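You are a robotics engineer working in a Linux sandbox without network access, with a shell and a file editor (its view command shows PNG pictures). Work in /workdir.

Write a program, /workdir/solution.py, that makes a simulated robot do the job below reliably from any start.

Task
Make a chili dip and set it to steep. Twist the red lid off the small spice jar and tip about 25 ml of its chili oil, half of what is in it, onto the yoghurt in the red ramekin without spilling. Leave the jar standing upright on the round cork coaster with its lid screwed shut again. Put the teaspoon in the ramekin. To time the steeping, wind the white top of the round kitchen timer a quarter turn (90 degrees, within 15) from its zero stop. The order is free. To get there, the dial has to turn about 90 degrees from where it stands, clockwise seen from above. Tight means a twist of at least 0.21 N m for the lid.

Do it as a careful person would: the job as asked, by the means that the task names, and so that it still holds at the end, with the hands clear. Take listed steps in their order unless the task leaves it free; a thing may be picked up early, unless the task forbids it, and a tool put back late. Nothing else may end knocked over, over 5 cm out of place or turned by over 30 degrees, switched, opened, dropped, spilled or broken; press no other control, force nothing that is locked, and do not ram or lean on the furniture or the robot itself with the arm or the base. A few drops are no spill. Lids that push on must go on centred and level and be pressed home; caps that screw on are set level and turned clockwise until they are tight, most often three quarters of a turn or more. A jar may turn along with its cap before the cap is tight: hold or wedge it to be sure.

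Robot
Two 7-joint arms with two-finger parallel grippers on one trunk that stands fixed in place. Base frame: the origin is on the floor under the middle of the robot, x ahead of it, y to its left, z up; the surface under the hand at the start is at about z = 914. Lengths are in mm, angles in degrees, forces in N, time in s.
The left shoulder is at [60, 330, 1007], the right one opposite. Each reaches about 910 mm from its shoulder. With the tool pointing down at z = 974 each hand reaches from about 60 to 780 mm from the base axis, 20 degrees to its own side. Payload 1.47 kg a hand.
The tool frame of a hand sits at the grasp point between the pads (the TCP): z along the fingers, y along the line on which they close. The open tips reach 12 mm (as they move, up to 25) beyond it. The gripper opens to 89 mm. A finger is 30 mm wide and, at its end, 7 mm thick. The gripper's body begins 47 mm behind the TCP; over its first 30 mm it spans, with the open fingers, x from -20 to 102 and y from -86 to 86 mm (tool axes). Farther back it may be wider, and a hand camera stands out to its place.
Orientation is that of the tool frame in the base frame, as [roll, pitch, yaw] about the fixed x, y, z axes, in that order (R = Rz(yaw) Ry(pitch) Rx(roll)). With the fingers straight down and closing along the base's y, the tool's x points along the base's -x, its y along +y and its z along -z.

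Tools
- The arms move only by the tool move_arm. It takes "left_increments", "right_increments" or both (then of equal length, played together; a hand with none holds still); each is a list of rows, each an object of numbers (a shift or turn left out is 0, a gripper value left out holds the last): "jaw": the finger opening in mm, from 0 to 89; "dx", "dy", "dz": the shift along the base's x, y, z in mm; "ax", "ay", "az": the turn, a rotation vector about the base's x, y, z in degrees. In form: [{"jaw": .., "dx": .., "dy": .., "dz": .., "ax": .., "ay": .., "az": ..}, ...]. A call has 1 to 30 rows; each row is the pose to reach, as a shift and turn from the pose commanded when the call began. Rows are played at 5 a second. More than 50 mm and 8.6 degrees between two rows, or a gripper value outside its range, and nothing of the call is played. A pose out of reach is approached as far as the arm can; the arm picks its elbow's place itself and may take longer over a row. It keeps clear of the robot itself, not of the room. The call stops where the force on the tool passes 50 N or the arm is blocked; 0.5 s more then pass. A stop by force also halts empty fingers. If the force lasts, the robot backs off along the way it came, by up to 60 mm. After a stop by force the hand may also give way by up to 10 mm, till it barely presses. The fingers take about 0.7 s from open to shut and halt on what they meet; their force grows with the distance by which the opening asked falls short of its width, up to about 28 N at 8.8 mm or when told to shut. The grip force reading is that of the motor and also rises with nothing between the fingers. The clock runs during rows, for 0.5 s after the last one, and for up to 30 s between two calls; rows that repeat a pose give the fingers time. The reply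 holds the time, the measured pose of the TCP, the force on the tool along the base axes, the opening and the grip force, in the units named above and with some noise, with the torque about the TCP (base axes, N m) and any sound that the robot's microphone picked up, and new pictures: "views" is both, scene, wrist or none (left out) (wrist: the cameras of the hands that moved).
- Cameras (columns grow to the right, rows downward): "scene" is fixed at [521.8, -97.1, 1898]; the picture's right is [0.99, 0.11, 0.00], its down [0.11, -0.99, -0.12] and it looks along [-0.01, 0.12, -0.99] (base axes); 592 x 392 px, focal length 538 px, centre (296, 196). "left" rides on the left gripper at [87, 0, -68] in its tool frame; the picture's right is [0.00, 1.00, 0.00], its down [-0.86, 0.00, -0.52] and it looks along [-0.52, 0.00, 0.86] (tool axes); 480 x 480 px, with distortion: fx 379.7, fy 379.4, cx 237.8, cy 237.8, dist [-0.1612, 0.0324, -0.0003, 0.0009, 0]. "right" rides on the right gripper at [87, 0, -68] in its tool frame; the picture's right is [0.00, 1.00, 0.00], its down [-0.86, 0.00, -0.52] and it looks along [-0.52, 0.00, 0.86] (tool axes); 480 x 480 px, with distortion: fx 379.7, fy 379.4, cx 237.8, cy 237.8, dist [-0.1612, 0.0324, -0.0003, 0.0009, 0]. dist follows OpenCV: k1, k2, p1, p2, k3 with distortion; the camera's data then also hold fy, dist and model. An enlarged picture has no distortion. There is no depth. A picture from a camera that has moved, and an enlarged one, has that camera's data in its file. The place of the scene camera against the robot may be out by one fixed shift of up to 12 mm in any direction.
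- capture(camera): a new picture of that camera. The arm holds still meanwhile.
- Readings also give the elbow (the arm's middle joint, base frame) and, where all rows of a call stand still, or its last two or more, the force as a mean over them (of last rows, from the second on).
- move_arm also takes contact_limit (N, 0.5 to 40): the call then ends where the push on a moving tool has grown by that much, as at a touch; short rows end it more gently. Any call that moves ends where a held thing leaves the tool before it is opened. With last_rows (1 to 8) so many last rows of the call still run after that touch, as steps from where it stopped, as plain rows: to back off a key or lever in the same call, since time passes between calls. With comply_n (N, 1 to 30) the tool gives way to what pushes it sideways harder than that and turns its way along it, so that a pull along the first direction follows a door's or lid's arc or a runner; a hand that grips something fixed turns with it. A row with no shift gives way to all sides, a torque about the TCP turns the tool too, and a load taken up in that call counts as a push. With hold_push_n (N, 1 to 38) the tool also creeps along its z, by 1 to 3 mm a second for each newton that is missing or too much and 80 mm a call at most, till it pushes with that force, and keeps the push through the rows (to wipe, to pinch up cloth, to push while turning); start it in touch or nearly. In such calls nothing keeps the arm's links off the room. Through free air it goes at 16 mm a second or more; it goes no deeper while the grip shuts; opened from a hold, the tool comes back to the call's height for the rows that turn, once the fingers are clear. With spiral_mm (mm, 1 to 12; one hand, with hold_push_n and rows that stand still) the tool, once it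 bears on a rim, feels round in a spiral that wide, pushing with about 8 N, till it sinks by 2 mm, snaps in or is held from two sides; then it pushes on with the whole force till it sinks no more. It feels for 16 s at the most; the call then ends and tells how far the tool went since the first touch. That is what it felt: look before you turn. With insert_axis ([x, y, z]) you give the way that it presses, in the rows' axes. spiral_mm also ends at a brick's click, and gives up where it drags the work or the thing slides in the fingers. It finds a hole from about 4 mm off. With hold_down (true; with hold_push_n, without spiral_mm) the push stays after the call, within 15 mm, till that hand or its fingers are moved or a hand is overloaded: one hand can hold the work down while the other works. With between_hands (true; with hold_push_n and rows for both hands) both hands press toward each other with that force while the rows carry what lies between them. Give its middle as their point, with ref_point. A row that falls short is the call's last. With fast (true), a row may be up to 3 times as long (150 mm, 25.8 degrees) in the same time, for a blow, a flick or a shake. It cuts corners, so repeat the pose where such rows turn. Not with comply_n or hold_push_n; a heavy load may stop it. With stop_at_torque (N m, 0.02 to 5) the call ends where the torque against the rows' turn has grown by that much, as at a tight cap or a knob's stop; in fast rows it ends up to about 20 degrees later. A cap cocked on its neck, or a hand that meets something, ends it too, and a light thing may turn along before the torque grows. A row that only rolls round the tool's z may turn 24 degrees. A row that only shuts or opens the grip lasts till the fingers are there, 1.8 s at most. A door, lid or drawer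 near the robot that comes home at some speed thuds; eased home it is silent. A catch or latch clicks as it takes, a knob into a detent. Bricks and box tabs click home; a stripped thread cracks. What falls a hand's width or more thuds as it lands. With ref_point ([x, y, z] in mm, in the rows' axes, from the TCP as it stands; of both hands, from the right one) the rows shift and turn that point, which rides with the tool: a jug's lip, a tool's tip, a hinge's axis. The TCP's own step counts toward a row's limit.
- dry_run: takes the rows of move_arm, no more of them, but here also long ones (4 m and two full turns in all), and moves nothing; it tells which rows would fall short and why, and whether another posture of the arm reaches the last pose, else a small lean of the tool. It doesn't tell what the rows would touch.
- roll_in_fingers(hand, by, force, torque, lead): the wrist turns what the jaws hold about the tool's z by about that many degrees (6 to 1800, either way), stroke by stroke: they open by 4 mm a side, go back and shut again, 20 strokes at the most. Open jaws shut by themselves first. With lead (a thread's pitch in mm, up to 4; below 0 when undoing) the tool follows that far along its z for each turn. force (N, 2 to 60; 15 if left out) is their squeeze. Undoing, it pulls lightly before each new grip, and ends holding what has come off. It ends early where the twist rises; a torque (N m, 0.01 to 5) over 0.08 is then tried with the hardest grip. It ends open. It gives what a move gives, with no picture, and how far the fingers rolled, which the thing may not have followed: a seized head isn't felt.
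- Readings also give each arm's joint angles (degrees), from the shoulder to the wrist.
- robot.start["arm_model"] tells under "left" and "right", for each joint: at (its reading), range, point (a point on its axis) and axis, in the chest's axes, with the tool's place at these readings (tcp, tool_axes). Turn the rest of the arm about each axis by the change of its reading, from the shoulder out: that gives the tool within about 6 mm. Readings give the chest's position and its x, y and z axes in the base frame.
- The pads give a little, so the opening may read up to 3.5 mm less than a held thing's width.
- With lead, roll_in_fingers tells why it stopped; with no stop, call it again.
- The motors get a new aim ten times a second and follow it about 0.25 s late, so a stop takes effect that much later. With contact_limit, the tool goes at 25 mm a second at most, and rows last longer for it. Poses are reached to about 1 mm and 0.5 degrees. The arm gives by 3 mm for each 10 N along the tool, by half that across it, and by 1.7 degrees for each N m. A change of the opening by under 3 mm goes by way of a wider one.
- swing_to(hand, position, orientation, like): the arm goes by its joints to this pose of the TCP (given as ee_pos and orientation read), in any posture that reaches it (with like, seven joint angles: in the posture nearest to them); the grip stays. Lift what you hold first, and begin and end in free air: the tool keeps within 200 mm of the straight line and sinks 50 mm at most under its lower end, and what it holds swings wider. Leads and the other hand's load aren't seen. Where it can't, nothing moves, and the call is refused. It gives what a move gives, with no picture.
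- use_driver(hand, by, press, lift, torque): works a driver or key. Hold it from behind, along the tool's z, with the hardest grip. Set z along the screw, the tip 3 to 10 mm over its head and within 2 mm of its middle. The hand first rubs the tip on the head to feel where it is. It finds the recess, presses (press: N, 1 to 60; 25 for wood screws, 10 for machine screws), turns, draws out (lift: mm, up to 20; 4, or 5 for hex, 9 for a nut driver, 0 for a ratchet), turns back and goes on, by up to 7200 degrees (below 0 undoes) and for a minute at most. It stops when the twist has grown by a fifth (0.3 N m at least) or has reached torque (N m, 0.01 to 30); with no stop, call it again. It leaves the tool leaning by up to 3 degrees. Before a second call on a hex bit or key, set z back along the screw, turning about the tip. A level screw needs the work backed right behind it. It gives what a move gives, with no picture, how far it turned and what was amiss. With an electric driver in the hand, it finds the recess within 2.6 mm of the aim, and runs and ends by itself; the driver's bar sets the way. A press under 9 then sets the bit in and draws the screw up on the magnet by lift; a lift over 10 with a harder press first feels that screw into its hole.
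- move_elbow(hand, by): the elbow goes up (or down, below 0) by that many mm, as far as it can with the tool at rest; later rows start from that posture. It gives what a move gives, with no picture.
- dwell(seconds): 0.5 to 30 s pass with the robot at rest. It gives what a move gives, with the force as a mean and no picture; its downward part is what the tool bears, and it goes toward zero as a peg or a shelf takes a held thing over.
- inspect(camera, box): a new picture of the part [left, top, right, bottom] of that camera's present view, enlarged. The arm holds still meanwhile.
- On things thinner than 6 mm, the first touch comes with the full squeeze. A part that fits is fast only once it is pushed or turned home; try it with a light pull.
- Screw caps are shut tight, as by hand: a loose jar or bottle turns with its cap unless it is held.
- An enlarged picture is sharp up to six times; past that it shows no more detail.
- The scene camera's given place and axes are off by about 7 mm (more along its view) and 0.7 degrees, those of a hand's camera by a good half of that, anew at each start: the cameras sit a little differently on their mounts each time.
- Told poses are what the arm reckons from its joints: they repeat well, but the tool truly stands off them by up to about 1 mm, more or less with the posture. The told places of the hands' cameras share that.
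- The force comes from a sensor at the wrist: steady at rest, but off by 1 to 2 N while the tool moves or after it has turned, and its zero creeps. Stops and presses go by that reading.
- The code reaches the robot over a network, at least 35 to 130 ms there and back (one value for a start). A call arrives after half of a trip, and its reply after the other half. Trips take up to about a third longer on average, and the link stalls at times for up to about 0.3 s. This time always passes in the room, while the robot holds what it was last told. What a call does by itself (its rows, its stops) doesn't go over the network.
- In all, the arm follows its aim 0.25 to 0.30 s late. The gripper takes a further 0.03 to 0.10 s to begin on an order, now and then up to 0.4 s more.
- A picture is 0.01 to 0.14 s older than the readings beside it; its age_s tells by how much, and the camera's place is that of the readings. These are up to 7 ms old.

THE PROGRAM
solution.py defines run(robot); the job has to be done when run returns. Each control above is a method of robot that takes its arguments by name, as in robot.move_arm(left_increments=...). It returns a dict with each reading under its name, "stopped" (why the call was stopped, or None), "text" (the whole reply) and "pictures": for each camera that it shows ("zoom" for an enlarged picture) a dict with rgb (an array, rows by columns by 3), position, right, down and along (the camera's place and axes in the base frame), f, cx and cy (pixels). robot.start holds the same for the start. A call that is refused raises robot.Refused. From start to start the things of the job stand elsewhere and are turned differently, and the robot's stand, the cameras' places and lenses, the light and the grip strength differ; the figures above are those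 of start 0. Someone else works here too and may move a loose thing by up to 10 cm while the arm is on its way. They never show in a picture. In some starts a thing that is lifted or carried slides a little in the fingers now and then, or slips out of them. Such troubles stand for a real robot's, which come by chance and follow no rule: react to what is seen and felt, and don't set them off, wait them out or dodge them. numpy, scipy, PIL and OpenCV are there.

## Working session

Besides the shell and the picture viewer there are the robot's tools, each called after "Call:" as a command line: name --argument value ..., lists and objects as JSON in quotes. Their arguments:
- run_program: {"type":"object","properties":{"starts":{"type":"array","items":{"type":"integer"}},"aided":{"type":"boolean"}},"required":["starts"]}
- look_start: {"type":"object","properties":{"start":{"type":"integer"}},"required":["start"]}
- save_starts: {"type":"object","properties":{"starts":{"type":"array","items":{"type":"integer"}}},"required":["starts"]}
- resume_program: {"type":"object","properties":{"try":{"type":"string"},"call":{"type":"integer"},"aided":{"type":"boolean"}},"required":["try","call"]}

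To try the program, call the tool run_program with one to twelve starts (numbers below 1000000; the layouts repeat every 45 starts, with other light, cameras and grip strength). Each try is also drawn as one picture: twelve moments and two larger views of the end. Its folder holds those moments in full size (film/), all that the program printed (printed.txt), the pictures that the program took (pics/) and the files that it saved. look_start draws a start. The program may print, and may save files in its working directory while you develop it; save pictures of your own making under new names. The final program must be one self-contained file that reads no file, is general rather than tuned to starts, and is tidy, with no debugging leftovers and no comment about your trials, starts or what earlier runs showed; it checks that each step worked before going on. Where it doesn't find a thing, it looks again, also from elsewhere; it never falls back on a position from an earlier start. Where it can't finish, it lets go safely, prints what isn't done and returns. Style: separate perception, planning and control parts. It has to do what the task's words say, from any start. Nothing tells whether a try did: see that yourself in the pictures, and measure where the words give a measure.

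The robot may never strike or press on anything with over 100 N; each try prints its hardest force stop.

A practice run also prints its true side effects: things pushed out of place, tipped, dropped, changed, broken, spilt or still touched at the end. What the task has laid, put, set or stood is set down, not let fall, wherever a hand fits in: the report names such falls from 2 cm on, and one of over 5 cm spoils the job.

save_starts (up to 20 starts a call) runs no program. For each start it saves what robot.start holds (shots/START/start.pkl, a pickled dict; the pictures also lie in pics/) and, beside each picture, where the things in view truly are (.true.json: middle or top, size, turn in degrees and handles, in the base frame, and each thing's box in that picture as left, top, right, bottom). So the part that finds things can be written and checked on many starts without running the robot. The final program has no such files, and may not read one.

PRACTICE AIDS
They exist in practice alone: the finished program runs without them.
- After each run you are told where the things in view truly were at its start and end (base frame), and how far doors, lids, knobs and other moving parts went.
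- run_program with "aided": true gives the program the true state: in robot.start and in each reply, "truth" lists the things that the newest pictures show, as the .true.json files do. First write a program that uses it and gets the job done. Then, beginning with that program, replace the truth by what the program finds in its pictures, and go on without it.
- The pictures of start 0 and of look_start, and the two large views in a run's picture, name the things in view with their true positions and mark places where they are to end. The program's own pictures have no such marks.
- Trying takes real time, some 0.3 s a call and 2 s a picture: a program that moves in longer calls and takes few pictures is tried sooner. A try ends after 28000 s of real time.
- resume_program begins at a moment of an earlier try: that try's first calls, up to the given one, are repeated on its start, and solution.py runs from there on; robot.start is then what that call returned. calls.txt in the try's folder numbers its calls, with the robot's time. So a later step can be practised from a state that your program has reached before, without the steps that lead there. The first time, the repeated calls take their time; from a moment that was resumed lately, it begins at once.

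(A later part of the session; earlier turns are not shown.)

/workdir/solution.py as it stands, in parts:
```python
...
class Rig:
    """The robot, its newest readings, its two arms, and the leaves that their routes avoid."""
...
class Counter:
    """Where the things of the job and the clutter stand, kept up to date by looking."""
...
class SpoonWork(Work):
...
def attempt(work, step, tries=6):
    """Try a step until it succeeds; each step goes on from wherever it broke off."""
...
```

```bash
cd /workdir; ls dev | tr '\n' ' '; cat dev/stale.py; cat dev/build.sh; wc -l src/*
```

```text
a1.py a2.py build.sh c1164.pkl common.py ctl0.py drop_lid.py e1.py e2.py e24.py e25.py e26.py e27.py e3.py e31.py e33.py e34.py e35.py e36.py e4.py e40.py e41.py e42.py e43.py e5.py e6.py e7.py e8.py e9.py ed.py ends.py hd.py held.pkl lg.sh lib0.py log.py lv.py mk.sh pk.py pour_all.py sh.py sl.py sm.py stale.py t1.py t10.py t11.py t12.py t13.py t14.py t15.py t16.py t17.py t18.py t19.py t2.py t25.py t26.py t27.py t28.py t29.py t3.py t30.py t32.py t34.py t4.py t5.py t50.py t51.py t52.py t53.py t54.py t6.py t7.py t8.py t9.py taps.py topple.py ua.py vol.py 

_ap = Work.approach; _done = set()
def _approach(self, thing, options_for, looks):
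    c = self.counter
    key = (thing.name, type(self).__name__)
    if key not in _done and thing in c.places and thing is not LID:
        _done.add(key); rng = np.random.default_rng(int(abs(c.places[thing].p).sum() * 10)); old = c.places[thing]
        for _ in range(50):
            p = old.p + rng.uniform(80, 100) * heading(rng.uniform(0, 360))
            if 290 < p[0] < 700 and c.obstacles(thing).clearance(p[None] + 5 * UP) > 60:
                c.places[thing] = Pose(p, turn([0, 0, rng.uniform(-60, 60)]) @ old.R); print('stale', thing.name, p - old.p); _log('! stale x', thing.name, p - old.p); break
    return _ap(self, thing, options_for, looks)
Work.approach = _approach
#!/bin/bash
cd /workdir; cat src/p*.py > solution.py; [ "$1" = final ] || cat dev/log.py "$@" >> solution.py; python3 -c "import solution"
  136 src/p0_geometry.py
  188 src/p1_camera.py
  269 src/p2_things.py
  123 src/p3_measure.py
  464 src/p4_plan.py
  199 src/p5_control.py
  816 src/p6_task.py
 2195 total
```

```bash
cd /workdir; cat src/p6_task.py
```

```text
# ======================================================================================
# The job: knowing where things are
# ======================================================================================

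# Poses of the left hand as (x, y, z, yaw, lean); the right hand mirrors them.
PARKING = (270, 400, 1250, 70, 0)
VIEWPOINTS = ((420, 60, 1230, 20, -5), (470, 170, 1250, 100, -20), (500, 120, 1260, 165, -35),
              (520, 300, 1300, 185, -35), (440, 250, 1240, 250, -10), (350, 330, 1230, 20, 0))
TOUR_SHIFTS = ((0, 0, 0, 0, 0), (-45, -55, 15, 15, 0))
PARKED_JOINTS = (25.0, -39.0, -17.0, 99.0, -13.0, 119.0, -106.0)
STANDING_BY = Pose(np.array([350.0, -520.0, 1210.0]), tool_axes(-75.0, 45.0))
# The room that each thing takes, as columns: place along its x, radius and height.
BULKS = {JAR: [(0, JAR_RADIUS, JAR_TOP)],
         LYING_JAR: [(along, 28, 2 * JAR_RADIUS) for along in (20, 50, 80)],
         LID: [(0, LID_RADIUS, LID_HEIGHT)],
         RAMEKIN: [(0, RAMEKIN_RADIUS, RAMEKIN_TOP)],
         TIMER: [(0, TIMER_RADIUS, TIMER_TOP)],
         COASTER: [(0, COASTER_RADIUS, COASTER_TOP)],
         SPOON: [(along, 20, 14) for along in (-50, -17, 17, 50)]}


def mirrored(hand, x, y, z, yaw, lean):
    return Pose(np.array([x, y * SIDES[hand], z], float), tool_axes(yaw * SIDES[hand], lean))


def park(arm):
    """Take the hand out of the other's way, with its elbow in the usual place."""
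    if arm.name == JAR_HAND and arm.holds("jar", "open jar"):
        arm.travel(STANDING_BY)
    else:
        arm.travel(mirrored(arm.name, *PARKING))
        if not arm.load:
            arm.take_posture(PARKED_JOINTS)


class Counter:
    """Where the things of the job and the clutter stand, kept up to date by looking."""

    def __init__(self, rig):
        self.rig, self.places, self.clutter = rig, {}, np.zeros((0, 4))
        self.ruled_out = {thing: [] for thing in BULKS}

    def survey(self):
        """Look over the counter with both hands, and calibrate their cameras on it."""
        arms, views = self.rig.arms, self.tour()
        mounts = calibrate_mounts(views)
        for arm in arms.values():
            arm.mount = mounts[arm.name]
            arm.tint = counter_tint([view for view in views if view.camera == arm.name])
        views = [view.calibrated(mounts[view.camera], arms[view.camera].tint) for view in views]
        for thing in (COASTER, RAMEKIN, TIMER, SPOON):
            self.note(thing, views)
        if not self.note(JAR, views):
            self.note(LYING_JAR, views)
        clutter = clutter_columns(views)
        for x, y, radius, _ in self.obstacles().columns:
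            clutter = clutter[np.linalg.norm(clutter[:, :2] - (x, y), axis=1) > radius + 15.0]
        self.clutter, self.rig.crown = clutter, plant_crown(views)

    def tour(self, shift=TOUR_SHIFTS[0]):
        """Views of the whole counter, from each hand that holds no jar."""
        views = []
        for arm in reversed(self.rig.arms.values()):
            park(arm)
        for arm in self.rig.arms.values():
            if not arm.holds("jar", "open jar"):
                for viewpoint in np.add(VIEWPOINTS, shift):
                    arm.travel(mirrored(arm.name, *viewpoint))
                    views.append(arm.look())
                park(arm)
        return views

    def note(self, thing, views, area=THING_AREA, ruled_out=()):
        """Find the thing in the views and keep its place."""
        place, coaster = find(thing, views, area, COUNTER_Z, ruled_out), self.places.get(COASTER)
        if (place and coaster and thing.name == "jar"
                and level_distance(place.p, coaster.p) < COASTER_RADIUS):
            place = find(thing, views, area, COUNTER_Z + COASTER_TOP, ruled_out)
        if place:
            self.places[thing] = place
        return place

    def note_near(self, thing, view):
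        """Find the thing about its last place; one that is partly hidden counts only there."""
        last = self.places[thing]
        place = self.note(thing, [view], area_round(last.p, 140.0 if thing.is_round else 200.0))
        if place:
            return place
        place, agreed = refit(thing, [view], last)
        return last if agreed > 0.5 and place.is_near(last, 5.0, 4.0) else None

    def look_again(self, thing, arm):
        """The thing's place in a new picture, or None; its round neighbours are noted too."""
        view = arm.look()
        for other, place in list(self.places.items()):
            if other is not thing and other.is_round and view.inside(view.project(place.p)):
                self.note_near(other, view)
        return self.note_near(thing, view)

    def clear_look(self, arm, middle, radius, axes):
        return clear_look(arm.name, middle, radius, axes, arm.opening, arm.load, self.obstacles())

    def look_round(self, thing, arm):
        """Look on all sides of the thing's last place, and rule that out if it doesn't show."""
        middle, axes = self.places[thing].p + 20 * UP, arm.aim.R
        for bearing in (0, 120, 240):
            pose = self.clear_look(arm, middle + 60 * heading(bearing), 110.0, axes)
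            if arm.can_reach(pose):
                arm.travel(pose)
                if self.look_again(thing, arm):
                    return
        self.ruled_out[thing].append(self.places.pop(thing))

    def search(self, *forms):
        """Which of these forms of a thing is there. If none is known, the hands look over the
        counter, and if need be once more from other places."""
        found = next((thing for thing in forms if thing in self.places), None)
        for shift in TOUR_SHIFTS:
            if found is None:
                views = self.tour(shift)
                found = next((thing for thing in forms
                              if self.note(thing, views, ruled_out=self.ruled_out[thing])), None)
        return found

    def place_of(self, thing):
        if not self.search(thing):
            raise Trouble(f"the {thing.name} was not found")
        return self.places[thing]

    def obstacles(self, *left_out):
        """All that a hand has to keep clear of."""
        things = [(*place.to_base([along, 0, 0])[:2], radius, place.p[2] + height)
                  for thing, place in self.places.items() if thing not in left_out
                  for along, radius, height in BULKS[thing]]
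        return Obstacles(np.vstack([self.clutter, np.reshape(things, (-1, 4))]), self.rig.crown)


# ======================================================================================
# The job: moves that its steps share
# ======================================================================================

class Work:
    def __init__(self, rig, counter):
        self.rig, self.counter = rig, counter

    def choose(self, options, busy=None):
        """The cheapest of the options that its arm can get to; a busy arm makes way for it."""
        for option in sorted(options, key=lambda option: option.cost)[:8]:
            arm = self.rig.arms[option.hand]
            if busy not in (None, arm):
                park(busy)
            if arm.can_reach(option.pose):
                return arm, option
        raise Trouble("no pose within reach was found")

    def approach(self, thing, options_for, looks):
        """Come up to the best pose at a thing by way of the looks, each of which turns that
        pose into one to look from. Starts over whenever the thing is not where it was.
        Returns the arm and the pose."""
        arm, unseen_at = None, None
        for _ in range(6):
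            place = self.counter.place_of(thing)
            arm, option = self.choose(options_for(place), arm)
            relative = place.seeing(option.pose)
            for look in looks:
                pose = within_reach(arm.name, look(place, place.carrying(relative)))
                if arm.load or look is looks[0]:
                    arm.travel(pose, None if arm.load else 89.0)
                else:
                    arm.open(option.opening)
                    if arm.feel(pose, 6.0):
                        raise Trouble(f"the {arm.name} hand met something above the {thing.name}")
                seen = self.counter.look_again(thing, arm)
                if not seen and look is looks[0]:
                    self.counter.look_round(thing, arm)
                elif not seen:
                    # Found twice at one place from afar, it is only hidden from here.
                    seen = place if unseen_at and unseen_at.is_near(place, 5.0, 4.0) else None
                    unseen_at = place
                if not (seen and seen.is_near(place, 12.0, 8.0)):
                    break
                place = seen
            else:
                return arm, place.carrying(relative)
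        raise Trouble(f"the {thing.name} could not be approached")

    @staticmethod
    def grasp(arm, pose, name, width):
        """Go the last bit to the pose and shut the fingers on something of that width."""
        if arm.feel(pose, 6.0):
            raise Trouble(f"the {arm.name} hand met something at the {name}")
        arm.shut_on(name, width)

    @staticmethod
    def set_down(arm, goal):
        """Lower the load until it bears on what lies under it, and let go of it there."""
        arm.travel(goal.shifted(25 * UP))
        if not arm.feel(goal.shifted(-12 * UP), 3.0, 1.5) or arm.aim.p[2] > goal.p[2] + 12.0:
            raise Trouble(f"the {arm.load.name} found nothing level to stand on")
        arm.open(arm.opening + 8.0)
        arm.rise(25.0)
        arm.rise(50.0, 15.0)

    def put_aside(self, arm, suits=lambda pose: True):
        """Set the load down on a free part of the counter, in a pose of the hand that suits;
        returns that place."""
        obstacles = self.counter.obstacles()
        spot = free_spot(obstacles)
        options = resting_options(arm.name, arm.load, spot, obstacles)
        _, option = self.choose([option for option in options if suits(option.pose)])
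        self.set_down(arm, option.pose)
        park(arm)
        return Pose(spot, np.eye(3))

    def free_hands(self):
        """Set down what is still held. An open jar that cannot be stood up stays in the hand."""
        for arm in self.rig.arms.values():
            if arm.holds("open jar"):
                park(arm)
        for arm in self.rig.arms.values():
            if arm.load and not arm.holds("open jar"):
                self.put_aside(arm)

    def withdraw(self):
        """Take the empty hands back from whatever they were at."""
        for arm in self.rig.arms.values():
            if not arm.load and arm.aim.p[2] < STATION.p[2] + 110.0:
                arm.open(min(89.0, max(arm.opening + 15.0, 30.0)))
                arm.move(within_reach(arm.name, arm.aim.advanced(-100.0)), 10.0)
            if not arm.load:
                park(arm)


# ======================================================================================
# The job: the jar
# ======================================================================================

OIL_WANTED, OIL_PER_DEGREE, FIRST_TILT, LAST_TILT = 25.0, 2.2, 81.0, 93.0
THREAD_LEAD, THREAD_TURN, TIGHT_TWIST = 4.0, 285.0, 0.29
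LID_RISE, LID_ON_RIM = THREAD_LEAD * THREAD_TURN / 360.0, 9.5
GIVE_PER_NEWTON = 0.35
STATION_GATE = Pose(np.array([400.0, -80.0, 1160.0]), tool_axes(-8.0, 45.0))
LID_REST = Pose(np.array([340.0, 330.0, 1100.0]), tool_axes(250.0))


class JarWork(Work):
    """The jar is opened and shut at a station in the air, where the jar hand holds it."""

    def __init__(self, rig, counter):
        super().__init__(rig, counter)
        self.lid_arm, self.jar_arm = rig.arms[LID_HAND], rig.arms[JAR_HAND]
        self.lid_on, self.tight = True, True
        self.felt_offset = np.zeros(3)
        self.yoghurt_level, self.tilt = None, None

    @property
    def foot(self):
        """The foot of the jar at the station, corrected by what the lid hand has felt."""
        return self.jar_arm.pose.to_base(self.jar_arm.load.pose.p) + self.felt_offset

    @property
    def at_station(self):
        """The jar hand sinks a little each time the lid is pressed on, and may stay so."""
        return self.jar_arm.aim.is_near(STATION, 45.0, 6.0)

    # ---------------------------------------------------------------- to and from the station

    def present(self):
        """Bring the jar to the station from wherever it is."""
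        for arm in self.rig.arms.values():
            if arm.holds("lying jar"):
                self.lay_handily(arm)
        if not self.jar_arm.load:
            if not self.lid_on:
                raise Trouble("the open jar is no longer in the hand")
            self.felt_offset = np.zeros(3)
            if self.lid_arm.load or self.counter.search(JAR, LYING_JAR) is JAR:
                self.fetch_standing()
            else:
                self.fetch_lying()
        if not self.at_station:
            self.jar_arm.travel(STATION_GATE)
            self.jar_arm.move(STATION, 8.0)
        self.jar_arm.check_grip(HELD_JAR)

    def fetch_standing(self):
        arm, counter = self.lid_arm, self.counter
        if not arm.load:
            _, grip = self.approach(JAR, lambda jar: lid_options(jar.p, counter.obstacles(JAR)),
                                    above(75, 28))
            self.grasp(arm, grip, "jar's lid", 2 * LID_RADIUS)
            arm.hold("jar", counter.places.pop(JAR))
        lean = -Pose(arm.aim.p, arm.load.resting).swing[1]
        arm.travel(lid_grip(STATION.carrying(JAR_IN_FINGERS).p, HANDOVER_YAW, lean))
        arm.settle()
        self.jar_arm.travel(STATION_GATE, 89.0)
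        self.jar_arm.move(STATION.advanced(-70.0), 25.0)
        self.grasp(self.jar_arm, STATION, "jar", 2 * JAR_RADIUS - 1.0)
        self.jar_arm.hold("jar", STATION.carrying(JAR_IN_FINGERS), FINGERS_DOWN)
        arm.open(60.0)

    def lift_lying(self, name, **choice):
        counter = self.counter
        arm, grip = self.approach(
            LYING_JAR, lambda jar: lying_jar_options(jar, counter.obstacles(LYING_JAR), **choice),
            above(130, 90))
        self.grasp(arm, grip, "jar", 2 * JAR_RADIUS - 1.0)
        arm.hold(name, counter.places.pop(LYING_JAR).carrying(JAR_WHEN_LYING))
        return arm

    def fetch_lying(self):
        """A jar that lies awkwardly for the jar hand is first laid down another way."""
        counter = self.counter
        option, = lying_jar_options(counter.place_of(LYING_JAR), counter.obstacles(LYING_JAR))
        if option.cost > 100.0 or np.linalg.norm(option.pose.swing) > 1.2:
            self.lay_handily(self.lift_lying("lying jar", hands=SIDES, flips=(0.0, 180.0)))
        self.lift_lying("jar")

    def lay_handily(self, arm):
        """Lay the jar down with its lid pointing to the right."""
        self.put_aside(arm, lambda pose: pose.carrying(arm.load.pose).R[1, 2] < -0.7)

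    def hand_back(self):
        """The lid hand takes the jar from the station; by the body unless the lid is tight."""
< truncated lines 327-483 >
...opped else 0):
                if self.twist() > TIGHT_TWIST:
                    return turned + winding - arm.winding
                arm.follow(spiral(arm.aim, 4.0, THREAD_LEAD, 2.0))
            turned += winding - arm.winding
        raise Trouble("the lid did not get tight")

    # ---------------------------------------------------------------- the oil

    def read_level(self):
        place = self.counter.places[RAMEKIN]
        view = self.jar_arm.look_closely(place.p + 35 * UP, 62.0)
        seen = self.counter.note_near(RAMEKIN, view)
        if not seen or level_distance(seen.p, place.p) > 8.0:
            raise Trouble("the ramekin is not where it was")
        return fill_height(view, seen)

    def tip(self, yaw, tilt):
        """Tip the jar slowly to that tilt, let the oil run, and come back. The ramekin is
        hidden behind the jar meanwhile, unless it has been moved."""
        arm, ramekin, watching = self.jar_arm, self.counter.places[RAMEKIN], self.jar_arm.aim
        tipping = [pour_pose(ramekin, yaw, angle, arm.load.pose)
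                   for angle in np.linspace(66.0, tilt, 20)]
        arm.move(tipping[0], 8.0)
        try:
            seen = self.counter.note(RAMEKIN, [arm.look()])
            if seen and level_distance(seen.p, ramekin.p) > 12.0:
                raise Trouble("the ramekin is not under the jar")
            arm.follow(tipping)
            self.rig.wait(7.0)
            self.tilt = tilt
            arm.follow(tipping[::-2])
            self.rig.wait(1.0)
        finally:
            arm.move(tipping[0], 4.0)
            arm.move(watching, 8.0)

    # ---------------------------------------------------------------- the steps

    def open(self):
        for thing in (RAMEKIN, COASTER):
            self.counter.place_of(thing)
        self.present()
        self.take_lid_off()

    def pour(self):
        """Tip the jar a little farther each time, until the level has risen far enough."""
        arm, counter = self.jar_arm, self.counter
        if not arm.holds("open jar"):
            raise Trouble("there is no open jar to pour from")
        self.lid_arm.travel(LID_REST)
        if self.at_station:
            arm.move(STATION_GATE, 8.0)
        _, pose = self.approach(
            RAMEKIN, lambda ramekin: pour_options(ramekin, arm.load, counter.obstacles(RAMEKIN)),
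            above(0))
        if self.yoghurt_level is None:
            self.yoghurt_level = self.read_level()
        if self.tilt is None:
            self.tip(pose.yaw, FIRST_TILT)
        while True:
            missing = OIL_WANTED - OIL_PER_MM * (self.read_level() - self.yoghurt_level)
            if missing < 2.5:
                print(f"About {OIL_WANTED - missing:.0f} ml of oil are on the yoghurt.")
                return
            if self.tilt >= LAST_TILT:
                raise Trouble("too little oil shows in the ramekin")
            self.tip(pose.yaw, min(LAST_TILT, self.tilt + min(5.0, missing / OIL_PER_DEGREE)))

    def shut(self):
        """Screw the lid on. One that went on badly before is first taken off again."""
        arm = self.lid_arm
        if self.tight:
            return
        if not (self.lid_on or arm.holds("lid")):
            self.fetch_lid()
        self.present()
        if self.lid_on:
            self.take_lid_off()
        self.seat_lid()
        arm.follow(spiral(arm.aim, 190.0, axis_point=self.foot), hold_push_n=5.0,
                   stop_at_torque=0.3)
        if self.tighten_lid() < 30.0:
            raise Trouble("the lid is tight too soon to sit level")
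        self.tight = True
        print(f"The lid is tight at {self.twist():.2f} N m.")

    def stand_on_coaster(self):
        arm, counter = self.lid_arm, self.counter
        if not arm.holds("jar"):
            self.hand_back()
        _, goal = self.approach(
            COASTER,
            lambda coaster: resting_options(arm.name, arm.load, coaster.p + COASTER_TOP * UP,
                                            counter.obstacles(COASTER)),
            [lambda coaster, pose: counter.clear_look(arm, coaster.p, 60.0, pose.R)] + above(25))
        self.set_down(arm, goal)
        counter.places[JAR] = Pose(counter.places[COASTER].p + COASTER_TOP * UP, np.eye(3))
        arm.open(89.0)
        if self.lid_on and not counter.look_again(JAR, arm):
            counter.look_round(JAR, arm)
        park(arm)
        if (counter.search(JAR, LYING_JAR) is not JAR
                or level_distance(counter.places[JAR].p, counter.place_of(COASTER).p) > 22.0):
            raise Trouble("the jar does not stand on the coaster")


# ======================================================================================
# The job: the teaspoon
# ======================================================================================

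class SpoonWork(Work):
    def __init__(self, rig, counter):
        super().__init__(rig, counter)
        self.failed_grips, self.let_go = [], False

    def pick_up(self):
        """Pinch the spoon with the fingertips just clear of the counter."""
        counter = self.counter
        arm, grip = self.approach(
            SPOON,
            lambda spoon: spoon_options(spoon, counter.obstacles(SPOON), self.rig.free_hands,
                                        self.failed_grips),
            above(130, 40))
        self.failed_grips.append(counter.places[SPOON].seeing(grip))
        width = spoon_width(self.failed_grips[-1].p[0])
        touched = arm.feel(grip.shifted(12 * UP), 4.0) or arm.feel(grip.shifted(-5 * UP), 3.0, 1.0)
        if not touched or arm.aim.p[2] > grip.p[2] + 5.0:
            raise Trouble("the fingertips did not find the counter beside the teaspoon")
        arm.move(arm.aim.shifted((0.6 + fingertip(width) - fingertip(arm.opening)) * UP))
        arm.shut_on("teaspoon", width, 6.0)
        self.failed_grips.clear()
        arm.hold("teaspoon", counter.places.pop(SPOON))
        return arm

    def shows_in_ramekin(self, arm):
        """Whether the handle shows over the rim, and no spoon plainly lies on the counter there."""
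        counter = self.counter
        for winding in (80.0, 120.0, 45.0):
            middle = counter.place_of(RAMEKIN).p + RAMEKIN_TOP * UP
            pose = counter.clear_look(arm, middle, 100.0,
                                      tool_axes(yaw_for(arm.name, middle, winding)))
            if not arm.can_reach(pose):
                continue
            arm.travel(pose, 89.0)
            view = arm.look()
            ramekin = counter.note_near(RAMEKIN, view) or counter.places[RAMEKIN]
            lying = find(SPOON, [view], area_round(ramekin.p, 120.0), COUNTER_Z)
            if lying and refit(SPOON, [view], lying)[1] > 0.65:
                counter.places[SPOON] = lying
                return False
            if handle_over_rim(view, ramekin):
                return True
        return False

    def is_in_ramekin(self):
        """The hand that is nearest to the ramekin looks, and the other keeps out of its way."""
        arm = self.rig.free_arm_near(self.counter.place_of(RAMEKIN).p)
        for other in self.rig.arms.values():
            if other is not arm:
                park(other)
        shows = self.shows_in_ramekin(arm)
        park(arm)
        return shows

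    def lower_into_ramekin(self, arm):
        counter = self.counter
        _, goal = self.approach(
            RAMEKIN,
            lambda ramekin: spoon_rest_options(arm.name, arm.winding, ramekin, arm.load,
                                               counter.obstacles(RAMEKIN)),
            [lambda ramekin, pose: counter.clear_look(arm, ramekin.p + 40 * UP, 55.0,
                                                      tool_axes(pose.yaw))] + above(50))
        arm.feel(goal.shifted(-5 * UP), 1.5, 2.0)
        self.let_go = True
        arm.open(20.0)
        arm.move(arm.aim.advanced(-35.0), 8.0)
        arm.open(89.0)

    def put_in_ramekin(self):
        """A spoon that was let go over the ramekin, or is nowhere else, is looked for there."""
        holders = [arm for arm in self.rig.arms.values() if arm.holds("teaspoon")]
        if not holders and (self.let_go or not self.counter.search(SPOON)) and self.is_in_ramekin():
            return
        self.let_go = False
        arm = holders[0] if holders else self.pick_up()
        if not is_handy(arm.load.pose):
            self.put_aside(arm)
            arm = self.pick_up()
        self.lower_into_ramekin(arm)
        if not self.is_in_ramekin():
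            raise Trouble("the teaspoon is not in the ramekin")


# ======================================================================================
# The job: the timer
# ======================================================================================

# The dial is wound a little over, as it runs down, and lags a little behind the wrist.
DIAL_WANTED, DIAL_TOLERANCE, DIAL_LAG = 93.0, 7.0, 0.035


class TimerWork(Work):
    """A timer under a plant's leaves is slid out to be wound, and slid back afterwards."""

    def __init__(self, rig, counter):
        super().__init__(rig, counter)
        self.dial, self.home = 0.0, None

    def carry(self, arm, goal):
        """Take the timer by its dial just clear of the counter to the goal, and let go."""
        start, places = arm.aim, self.counter.places
        arm.shut_on("dial", 2 * TIMER_RADIUS)
        arm.hold("timer", places[TIMER])
        try:
            arm.move(start.shifted(SLIDING_LIFT * UP), 3.0)
            arm.feel(goal.shifted(SLIDING_LIFT * UP), 5.0, 10.0)
        finally:
            arm.feel(Pose(at_height(arm.aim.p, goal.p[2] - 5.0), goal.R), 3.0, 1.5)
            places[TIMER] = places[TIMER].shifted(at_height(arm.aim.p - start.p, 0.0))
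            arm.open(SLIDING_OPENING)

    def slide_to(self, spot, pauses=()):
        """The fingers open at each pause on the way, so that a leaf caught in them gets free."""
        counter = self.counter
        arm, grip = self.approach(
            TIMER,
            lambda timer: sliding_options(timer, spot, counter.obstacles(TIMER),
                                          self.rig.free_hands),
            behind(110, 35))
        way = spot - counter.places[TIMER].p
        if arm.feel(grip, 6.0):
            raise Trouble(f"the {arm.name} hand met something at the dial")
        for stage in [pause * unit(way) for pause in pauses if pause < np.linalg.norm(way)] + [way]:
            self.carry(arm, grip.shifted(stage))
        arm.move(within_reach(arm.name, arm.aim.advanced(-110.0)), 10.0)
        seen = counter.look_again(TIMER, arm)
        park(arm)
        if not seen or level_distance(seen.p, spot) > 12.0:
            raise Trouble("the timer is not where it was to be slid")

    def read_dial(self, arm):
        """Look round the timer for its index mark, and read the dial there."""
        timer = self.counter.place_of(TIMER)
        for pose in dial_looks(arm.name, timer, self.rig.crown):
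            if not arm.can_reach(pose):
                continue
            arm.travel(pose, 89.0)
            view = arm.look_closely(timer.p + DIAL_FOOT * UP, 55.0)
            seen = self.counter.note(TIMER, [view])
            mark = index_mark(view, seen) if seen else None
            if mark is not None:
                return dial_reading(view, seen, mark, self.dial)
        print("The dial could not be read; its turn is reckoned from the wrist's.")
        return self.dial

    def turn_dial(self, angle):
        """Turn the top while pressing down on it, so that the base stays where it is."""
        counter = self.counter
        arm, grip = self.approach(
            TIMER,
            lambda timer: dial_options(timer, counter.obstacles(TIMER), self.rig.free_hands, angle),
            above(95, 28))
        self.grasp(arm, grip, "dial", 2 * TIMER_RADIUS)
        arm.play([arm.aim] * 10, hold_push_n=12.0)
        yaw = arm.aim.yaw
        arm.play(spiral(arm.aim, angle, step=4.0), hold_push_n=12.0, stop_at_torque=0.5)
        self.dial += wrap(yaw - arm.aim.yaw)
        arm.move(arm.aim.shifted(3 * UP))
        arm.open(89.0)
        arm.rise(35.0)
        return arm

    def wind(self):
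        timer = self.counter.place_of(TIMER)
        if leaves_round(timer.p, 86.0, self.rig.crown) > 30.0:
            self.home = self.home or timer
            self.slide_to(open_spot(timer, self.counter.obstacles(TIMER)), (20.0, 45.0, 70.0))
        for _ in range(3):
            angle = DIAL_WANTED - self.dial
            if abs(angle) > DIAL_TOLERANCE:
                arm = self.turn_dial(angle * (1.0 + DIAL_LAG))
            else:
                arm = self.rig.free_arm_near(self.counter.place_of(TIMER).p)
            self.dial = self.read_dial(arm)
            park(arm)
            if abs(DIAL_WANTED - self.dial) <= DIAL_TOLERANCE:
                print(f"The dial is wound to {self.dial:.0f} degrees.")
                return
        raise Trouble(f"the dial stands at {self.dial:.0f} degrees")

    def put_back(self):
        """It stops a little short of its old place, to which the tips of the leaves hang down."""
        if self.home:
            away = unit(at_height(self.home.p - self.rig.crown.middle, 0.0))
            self.slide_to(self.home.p + 32.0 * away)


# ======================================================================================
# The job as a whole
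# ======================================================================================

def attempt(work, step, tries=6):
    """Try a step until it succeeds; each step goes on from wherever it broke off."""
    for count in range(tries + 1):
        try:
            if count > 0:
                work.withdraw()
            if count < tries:
                step()
                return True
        except (Trouble, ValueError, work.rig.robot.Refused) as trouble:
            print(f"Trouble: {trouble}")
    return False


def run(robot):
    rig = Rig(robot)
    counter = Counter(rig)
    jar, spoon, timer = (kind(rig, counter) for kind in (JarWork, SpoonWork, TimerWork))
    if not attempt(jar, counter.survey):
        print("Not done: anything, because the counter could not be looked over")
        return
    steps = [("opening the jar", jar, jar.open),
             ("pouring the oil", jar, jar.pour),
             ("screwing the lid on", jar, jar.shut),
             ("standing the jar on the coaster", jar, jar.stand_on_coaster),
             ("letting go of the jar and its lid", jar, jar.free_hands),
             ("putting the teaspoon in the ramekin", spoon, spoon.put_in_ramekin),
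             ("letting go of the teaspoon", spoon, spoon.free_hands),
             ("winding the timer", timer, timer.wind),
             ("putting the timer back", timer, timer.put_back)]
    undone = [name for name, work, step in steps if not attempt(work, step)]
    print("Not done: " + "; ".join(undone) if undone else "The chili dip is steeping.")
```

```bash
cd /workdir; cp solution.py solution_037.bak; cat > dev/spoon_only.py <<'E'

def run(robot):
    rig = Rig(robot); counter = Counter(rig); spoon = SpoonWork(rig, counter)
    attempt(spoon, counter.survey)
    print(attempt(spoon, spoon.put_in_ramekin, 4))
E
sed -n 1,60p dev/log.py; grep -n "def spoon_options" -B25 -A45 src/p4_plan.py
```

```text
# ---- development logging (not part of the final program)
import pickle as _pk, traceback as _tb, time as _tm
np.set_printoptions(precision=1, suppress=True, linewidth=250)
_EVERY = False; _L = open('log.txt', 'w'); _J = {}
def _log(*a): print(*a, file=_L, flush=True)
def _fmt(x):
    if isinstance(x, Pose): return f"P{x.p}y{x.yaw:.0f}s{x.swing[:2]}" if x.R[2,2] < 0.7 else f"P{x.p}y{yaw_of(x.R[:,0]):.0f}z{x.R[:,2]*57.3}"
    if isinstance(x, (Thing, Arm)): return x.name
    if isinstance(x, Option): return f"opt({x.cost:.0f} {_fmt(x.pose)} w{winding_of(x.hand,x.pose):.0f} m{reach_margin(x.hand,x.pose):.0f})"
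    if isinstance(x, list) and x and isinstance(x[0], (tuple, View)): return '.'
    if isinstance(x, (tuple, list)): return '(' + ','.join(_fmt(v) for v in x[:4]) + ')'
    if isinstance(x, (float, np.floating)): return f"{x:.2f}"
    if isinstance(x, (View, Work, Counter)) or callable(x): return '.'
    return str(x)[:80].replace('\n',' ')
class _Robot:
    def __init__(s, r): s.r, s.n, s.last, s.start, s.Refused = r, 0, r.start, r.start, r.Refused
    def __getattr__(s, name):
        f = getattr(s.r, name)
        def call(**kw):
            rep = f(**kw); s.n += 1
            if 'left_ee_pos' in rep: s.last = rep
            extra = [x[:160] for x in rep['text'].split('\n') if not x.startswith(('t:', 'left_', 'right_', 'chest', 'every row', 'left joints', 'right joints', 'taken', 'picture'))]
            if name == 'move_arm':
                h = 'left' if 'left_increments' in kw else 'right'; o = {k: v for k, v in kw.items() if 'incre' not in k}
                _log(f"   {s.n} t{rep['t']:.0f} {h[0]} n{len(kw[h+'_increments'])} {o or ''} p{rep[h+'_ee_pos']} o{rep[h+'_orientation']} F{rep[h+'_ft_force']} T{rep[h+'_ft_torque']} w{rep[h+'_gripper_width']} j7 {rep[h+'_joint angles'][6]} j{np.array(rep[h+'_joint angles'][:6]).round().astype(int)} e{np.array(rep[h+'_elbow']).round().astype(int)}", *extra)
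            elif name == 'swing_to':
                h = kw['hand']; _log(f"   {s.n} t{rep['t']:.0f} SWING_TO {h} p{rep[h+'_ee_pos']} j{rep[h+'_joint angles']}", *extra)
            elif name == 'dry_run':
                if extra: _log(f"   {s.n} dry", *extra)
            elif name == 'dwell':
                if kw['seconds'] > 0.5: _log(f"   {s.n} dwell LF{rep['left_ft_force']} LT{rep['left_ft_torque']} RF{rep['right_ft_force']} RT{rep['right_ft_torque']}", *extra)
            else:
                _log(f"   {s.n} {name} {kw['camera']} t{s.last['t']:.0f}")
                _J.setdefault('shots', {})[s.n] = dict(name=name, camera=kw['camera'], truth=rep.get('truth') or [], last={k: v for k, v in s.last.items() if k not in ('pictures', 'text', 'truth')}, loads={a.name: a.load and (a.load.name, a.load.pose.p, a.load.pose.R) for a in _J['rig'].arms.values()})
            if name not in ('dry_run', 'swing_to'):
                j = _J.get('rig'); T = rep.get('truth') or []
                if name in ('move_arm', 'dwell'):
                    T = []
                    if name == 'move_arm' and rep.get('truth') is not None or name == 'move_arm' and 'truth' in s.start:
                        P = Pose(np.array(rep[h + '_ee_pos']), Rotation.from_euler('xyz', rep[h + '_orientation'], degrees=True).as_matrix())
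                        d = j.crown.depth(P.to_base(hand_points(rep[h + '_gripper_width'])))
                        if d > 0:
                            _log(f"      in leaves {d:.0f}"); T = s.r.capture(camera='scene').get('truth') or []; s.n += 1; _J.setdefault('shots', {})[s.n] = None
                for t in T:
                    c = np.array(t['centre']); old = _J.setdefault('at', {}).get(t['name']); held = False
                    for arm in j.arms.values():
                        P = Pose(np.array(s.last[arm.name + '_ee_pos']), Rotation.from_euler('xyz', s.last[arm.name + '_orientation'], degrees=True).as_matrix())
                        loc = P.to_local(c)
                        if arm.load and t['name'].split()[-1] == arm.load.name.split()[-1]:
                            exp = arm.load.pose.to_base([0, 0, {'spice jar': 50, 'lid': 94, 'teaspoon': 7, 'kitchen timer': 17}[t['name']]]); et = angle_between(P.carrying(arm.load.pose).R[:, 2], UP)
                            _log(f"      {'SLID' if np.linalg.norm(loc - exp) > 2.5 or abs(t.get('tilt') - et) > 2 else 'held'} {t['name']} in {arm.name} off {loc - exp} tilt {t.get('tilt')} expected {et:.0f}"); held = True
                        elif arm.load and t['name'] == 'lid' and arm.load.name == 'jar': held = True
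                    if old is not None and not held and np.linalg.norm(old - c) > 2.5 and 'grass' not in t['name'] and t['name'] != 'dial': _log(f"      MOVED {t['name']} {old} -> {c} tilt {t.get('tilt')}")
                    if t['name'] == 'dial' and t.get('now'): _log(f"      dial {t['now']}")
                    if t['name'] == 'kitchen timer' and abs(wrap(t['yaw'] - _J.setdefault('tyaw', t['yaw']))) > 1: _log("      timer yaw", wrap(t['yaw'] - _J['tyaw']))
                    if 'grass' in t['name'] and abs(t.get('now', 0) - _J.setdefault('lv', {}).get(str(t.get('axis')), 0)) > 4: _log(f"      leaves {t['now']}"); _J['lv'][str(t.get('axis'))] = t.get('now', 0)
                    if 'vase' in t['name'] and t.get('tilt'): _log('      VASE tilt', t['tilt'])
                    _J['at'][t['name']] = c
313-    """A grip from above with about these axes, and the fingertips at that point."""
314-    reachable = within_reach(hand, Pose.placing([0.0, 0.0, fingertip(width) + 10.0], tips, axes))
315-    pose = Pose.placing([0.0, 0.0, fingertip(width)], tips, reachable.R)
316-    cost = (pose_cost(hand, pose, hand_points(opening), obstacles)
317-            + 4.0 * angle_between(pose.R[:, 2], axes[:, 2]))
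318-    return Option(cost, hand, pose, opening)
319-
320-
321-def lying_jar_options(jar, obstacles, hands=(JAR_HAND,), flips=(0.0,)):
322-    """Grips round a lying jar's body; the first serves for opening and pouring too."""
323-    tips = jar.to_base([JAR_IN_FINGERS.p[0] + 3.0, 0.0, 3.0])
324-    return [crosswise_option(hand, tips, tool_axes(yaw_of(jar.R[:, 0]) + flip), 2 * JAR_RADIUS,
325-                             70.0, obstacles) for hand in hands for flip in flips]
326-
327-
328-def spoon_width(place):
329-    return 29.0 if place > 25.0 else 7.5
330-
331-
332-def pinch_overlap(place, lean, option):
333-    """How far the spoon stands up beside the higher fingertip once the lower has touched down."""
334-    height = np.interp(place + 15.0 * np.sign(lean), SPOON_PROFILE[:, 0], SPOON_PROFILE[:, 2])
335-    return height - (option.opening + spoon_width(place)) / 2 * abs(option.pose.R[2, 1])
336-
337-
338:def spoon_options(spoon, obstacles, hands, failed):
339-    """Grips on the spoon; those like the failed poses, given in its frame, come last."""
340-    options = []
341-    for hand, (place, lean), flip in itertools.product(hands, HANDY_GRIPS + CORNER_GRIPS, (1, -1)):
342-        tips = spoon.to_base([place, 0.0, 15.0 * math.sin(math.radians(abs(lean)))])
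343-        axes = tool_axes(yaw_of(flip * spoon.R[:, 0]), -flip * lean)
344-        option = crosswise_option(hand, tips, axes, spoon_width(place), spoon_width(place) + 17.0,
345-                                  obstacles)
346-        grip = spoon.seeing(option.pose)
347-        option.cost += (25.0 * ((place, lean) in CORNER_GRIPS)
348-                        + 25.0 * max(0.0, 5.0 - pinch_overlap(place, lean, option))
349-                        + 100.0 * sum(np.linalg.norm(grip.p - other.p) < 12.0 for other in failed))
350-        options.append(option)
351-    return options
352-
353-
354-def is_handy(spoon):
355-    """Whether a spoon with this pose in the fingers can be sloped into the ramekin."""
356-    return abs(spoon.R[2, 0]) < 0.35 and spoon.to_local(np.zeros(3))[0] < 0.0
357-
358-
359-def free_spot(obstacles):
360-    """A place within reach of both hands, and far from everything."""
361-    spots = level_grid(SHARED_AREA, COUNTER_Z, 20.0).reshape(-1, 3)
362-    return max(spots, key=lambda spot: (min(obstacles.clearance(spot[None]), 140.0)
363-                                        - 0.2 * level_distance(spot, spots.mean(0))))
364-
365-
366-def resting_options(hand, load, spot, obstacles):
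367-    """Poses that set the load down with its middle over the spot, turned any way."""
368-    options = []
369-    for yaw in range(0, 360, 15):
370-        axes = turn([0, 0, yaw]) @ load.resting
371-        points = load.points @ axes.T
372-        pose = Pose(spot - at_height(points.mean(0), points[:, 2].min()), axes)
373-        cost = pose_cost(hand, pose, hand_points(75.0), obstacles, 25.0)
374-        options.append(Option(cost + 0.02 * abs(winding_of(hand, pose) - 100), hand, pose))
375-    return options
376-
377-
378-def pour_pose(ramekin, yaw, tilt, jar):
379-    """The jar tipped toward yaw, with its lip just over the ramekin's middle and its body
380-    clear of the rim even if it sags in the fingers; jar is its pose in them."""
381-    lip = jar.to_base([NECK_RADIUS, 0.0, JAR_LIP])
382-    height = RAMEKIN_TOP + 21.0 + 35.0 / math.tan(math.radians(min(tilt, 86.0)))
383-    return Pose.placing(lip, ramekin.p + height * UP - 7.0 * heading(yaw),
```

```bash
cd /workdir; sed -n 60,120p dev/log.py; dev/build.sh dev/spoon_only.py; rm -f log.txt
```

```text
                    _J['at'][t['name']] = c
            return rep
        return call
def _wrap(owner, name, loud=False):
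    f = getattr(owner, name) if owner else globals()[name]
    static = owner and isinstance(owner.__dict__[name], staticmethod)
    def g(*a, **k):
        head = f"{name}({', '.join(_fmt(x) for x in a if _fmt(x) != '.')})"
        if loud: _log('>', head)
        try: r = f(*a, **k)
        except Exception as e:
            if e is not _J.get('err'): _log('!', name, repr(e))
            _J['err'] = e; raise
        if r is not None or not loud: _log('<', name if loud or name in _QUIET else head, '=', _fmt(r))
        return r
    if owner: setattr(owner, name, staticmethod(g) if static else g)
    else: globals()[name] = g
_QUIET = ('choose', 'twist', 'read_level', 'lid_offset')
for _c in (Work, JarWork, SpoonWork, TimerWork):
    for _n, _f in list(_c.__dict__.items()):
        if not _n.startswith('_') and (callable(_f) or isinstance(_f, staticmethod)): _wrap(_c, _n, _n not in _QUIET)
for _n in ('note', 'note_near', 'clear_look'): _wrap(Counter, _n)
for _n in ('look_round', 'tour'): _wrap(Counter, _n, True)
for _n in ('is_hollow', 'handle_over_rim', 'index_mark', 'dial_reading', 'calibrate_mounts', 'open_spot'): _wrap(None, _n)
_rh = refit_held
def refit_held(thing, view, tool, held):
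    r = _rh(thing, view, tool, held); _log('< refit_held', thing.name, held.p, '->', r and r.p); return r
_ri = Rig.__init__
def _ri2(s, r): _ri(s, r); _J['rig'] = s
Rig.__init__ = _ri2
_ci = Counter.__init__
def _ci2(s, r): _ci(s, r); _J['counter'] = s
Counter.__init__ = _ci2
_run = run
def run(robot):
    r = _Robot(robot); t0 = _tm.process_time()
    try: _run(r)
    except Exception:
        _log(_tb.format_exc()); print('CRASH', _tb.format_exc().split(chr(10))[-2][:150])
    _pk.dump(dict(shots=_J.get('shots'), optics={a.name: (a.mount, a.tint) for a in _J['rig'].arms.values()}, clutter=_J['counter'].clutter, crown=(_J['rig'].crown.planes, _J['rig'].crown.middle)), open('dev.pkl', 'wb'))
    print('sim time', r.last['t'], 'calls', r.n, 'cpu', round(_tm.process_time() - t0))
```

```bash
cd /workdir; sed -i 's/^def run(robot):/def _run(robot):/' dev/spoon_only.py; dev/build.sh dev/spoon_only.py; rm -f log.txt; tail -6 solution.py
```

```text
    print('sim time', r.last['t'], 'calls', r.n, 'cpu', round(_tm.process_time() - t0))

def _run(robot):
    rig = Rig(robot); counter = Counter(rig); spoon = SpoonWork(rig, counter)
    attempt(spoon, counter.survey)
    print(attempt(spoon, spoon.put_in_ramekin, 4))
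```

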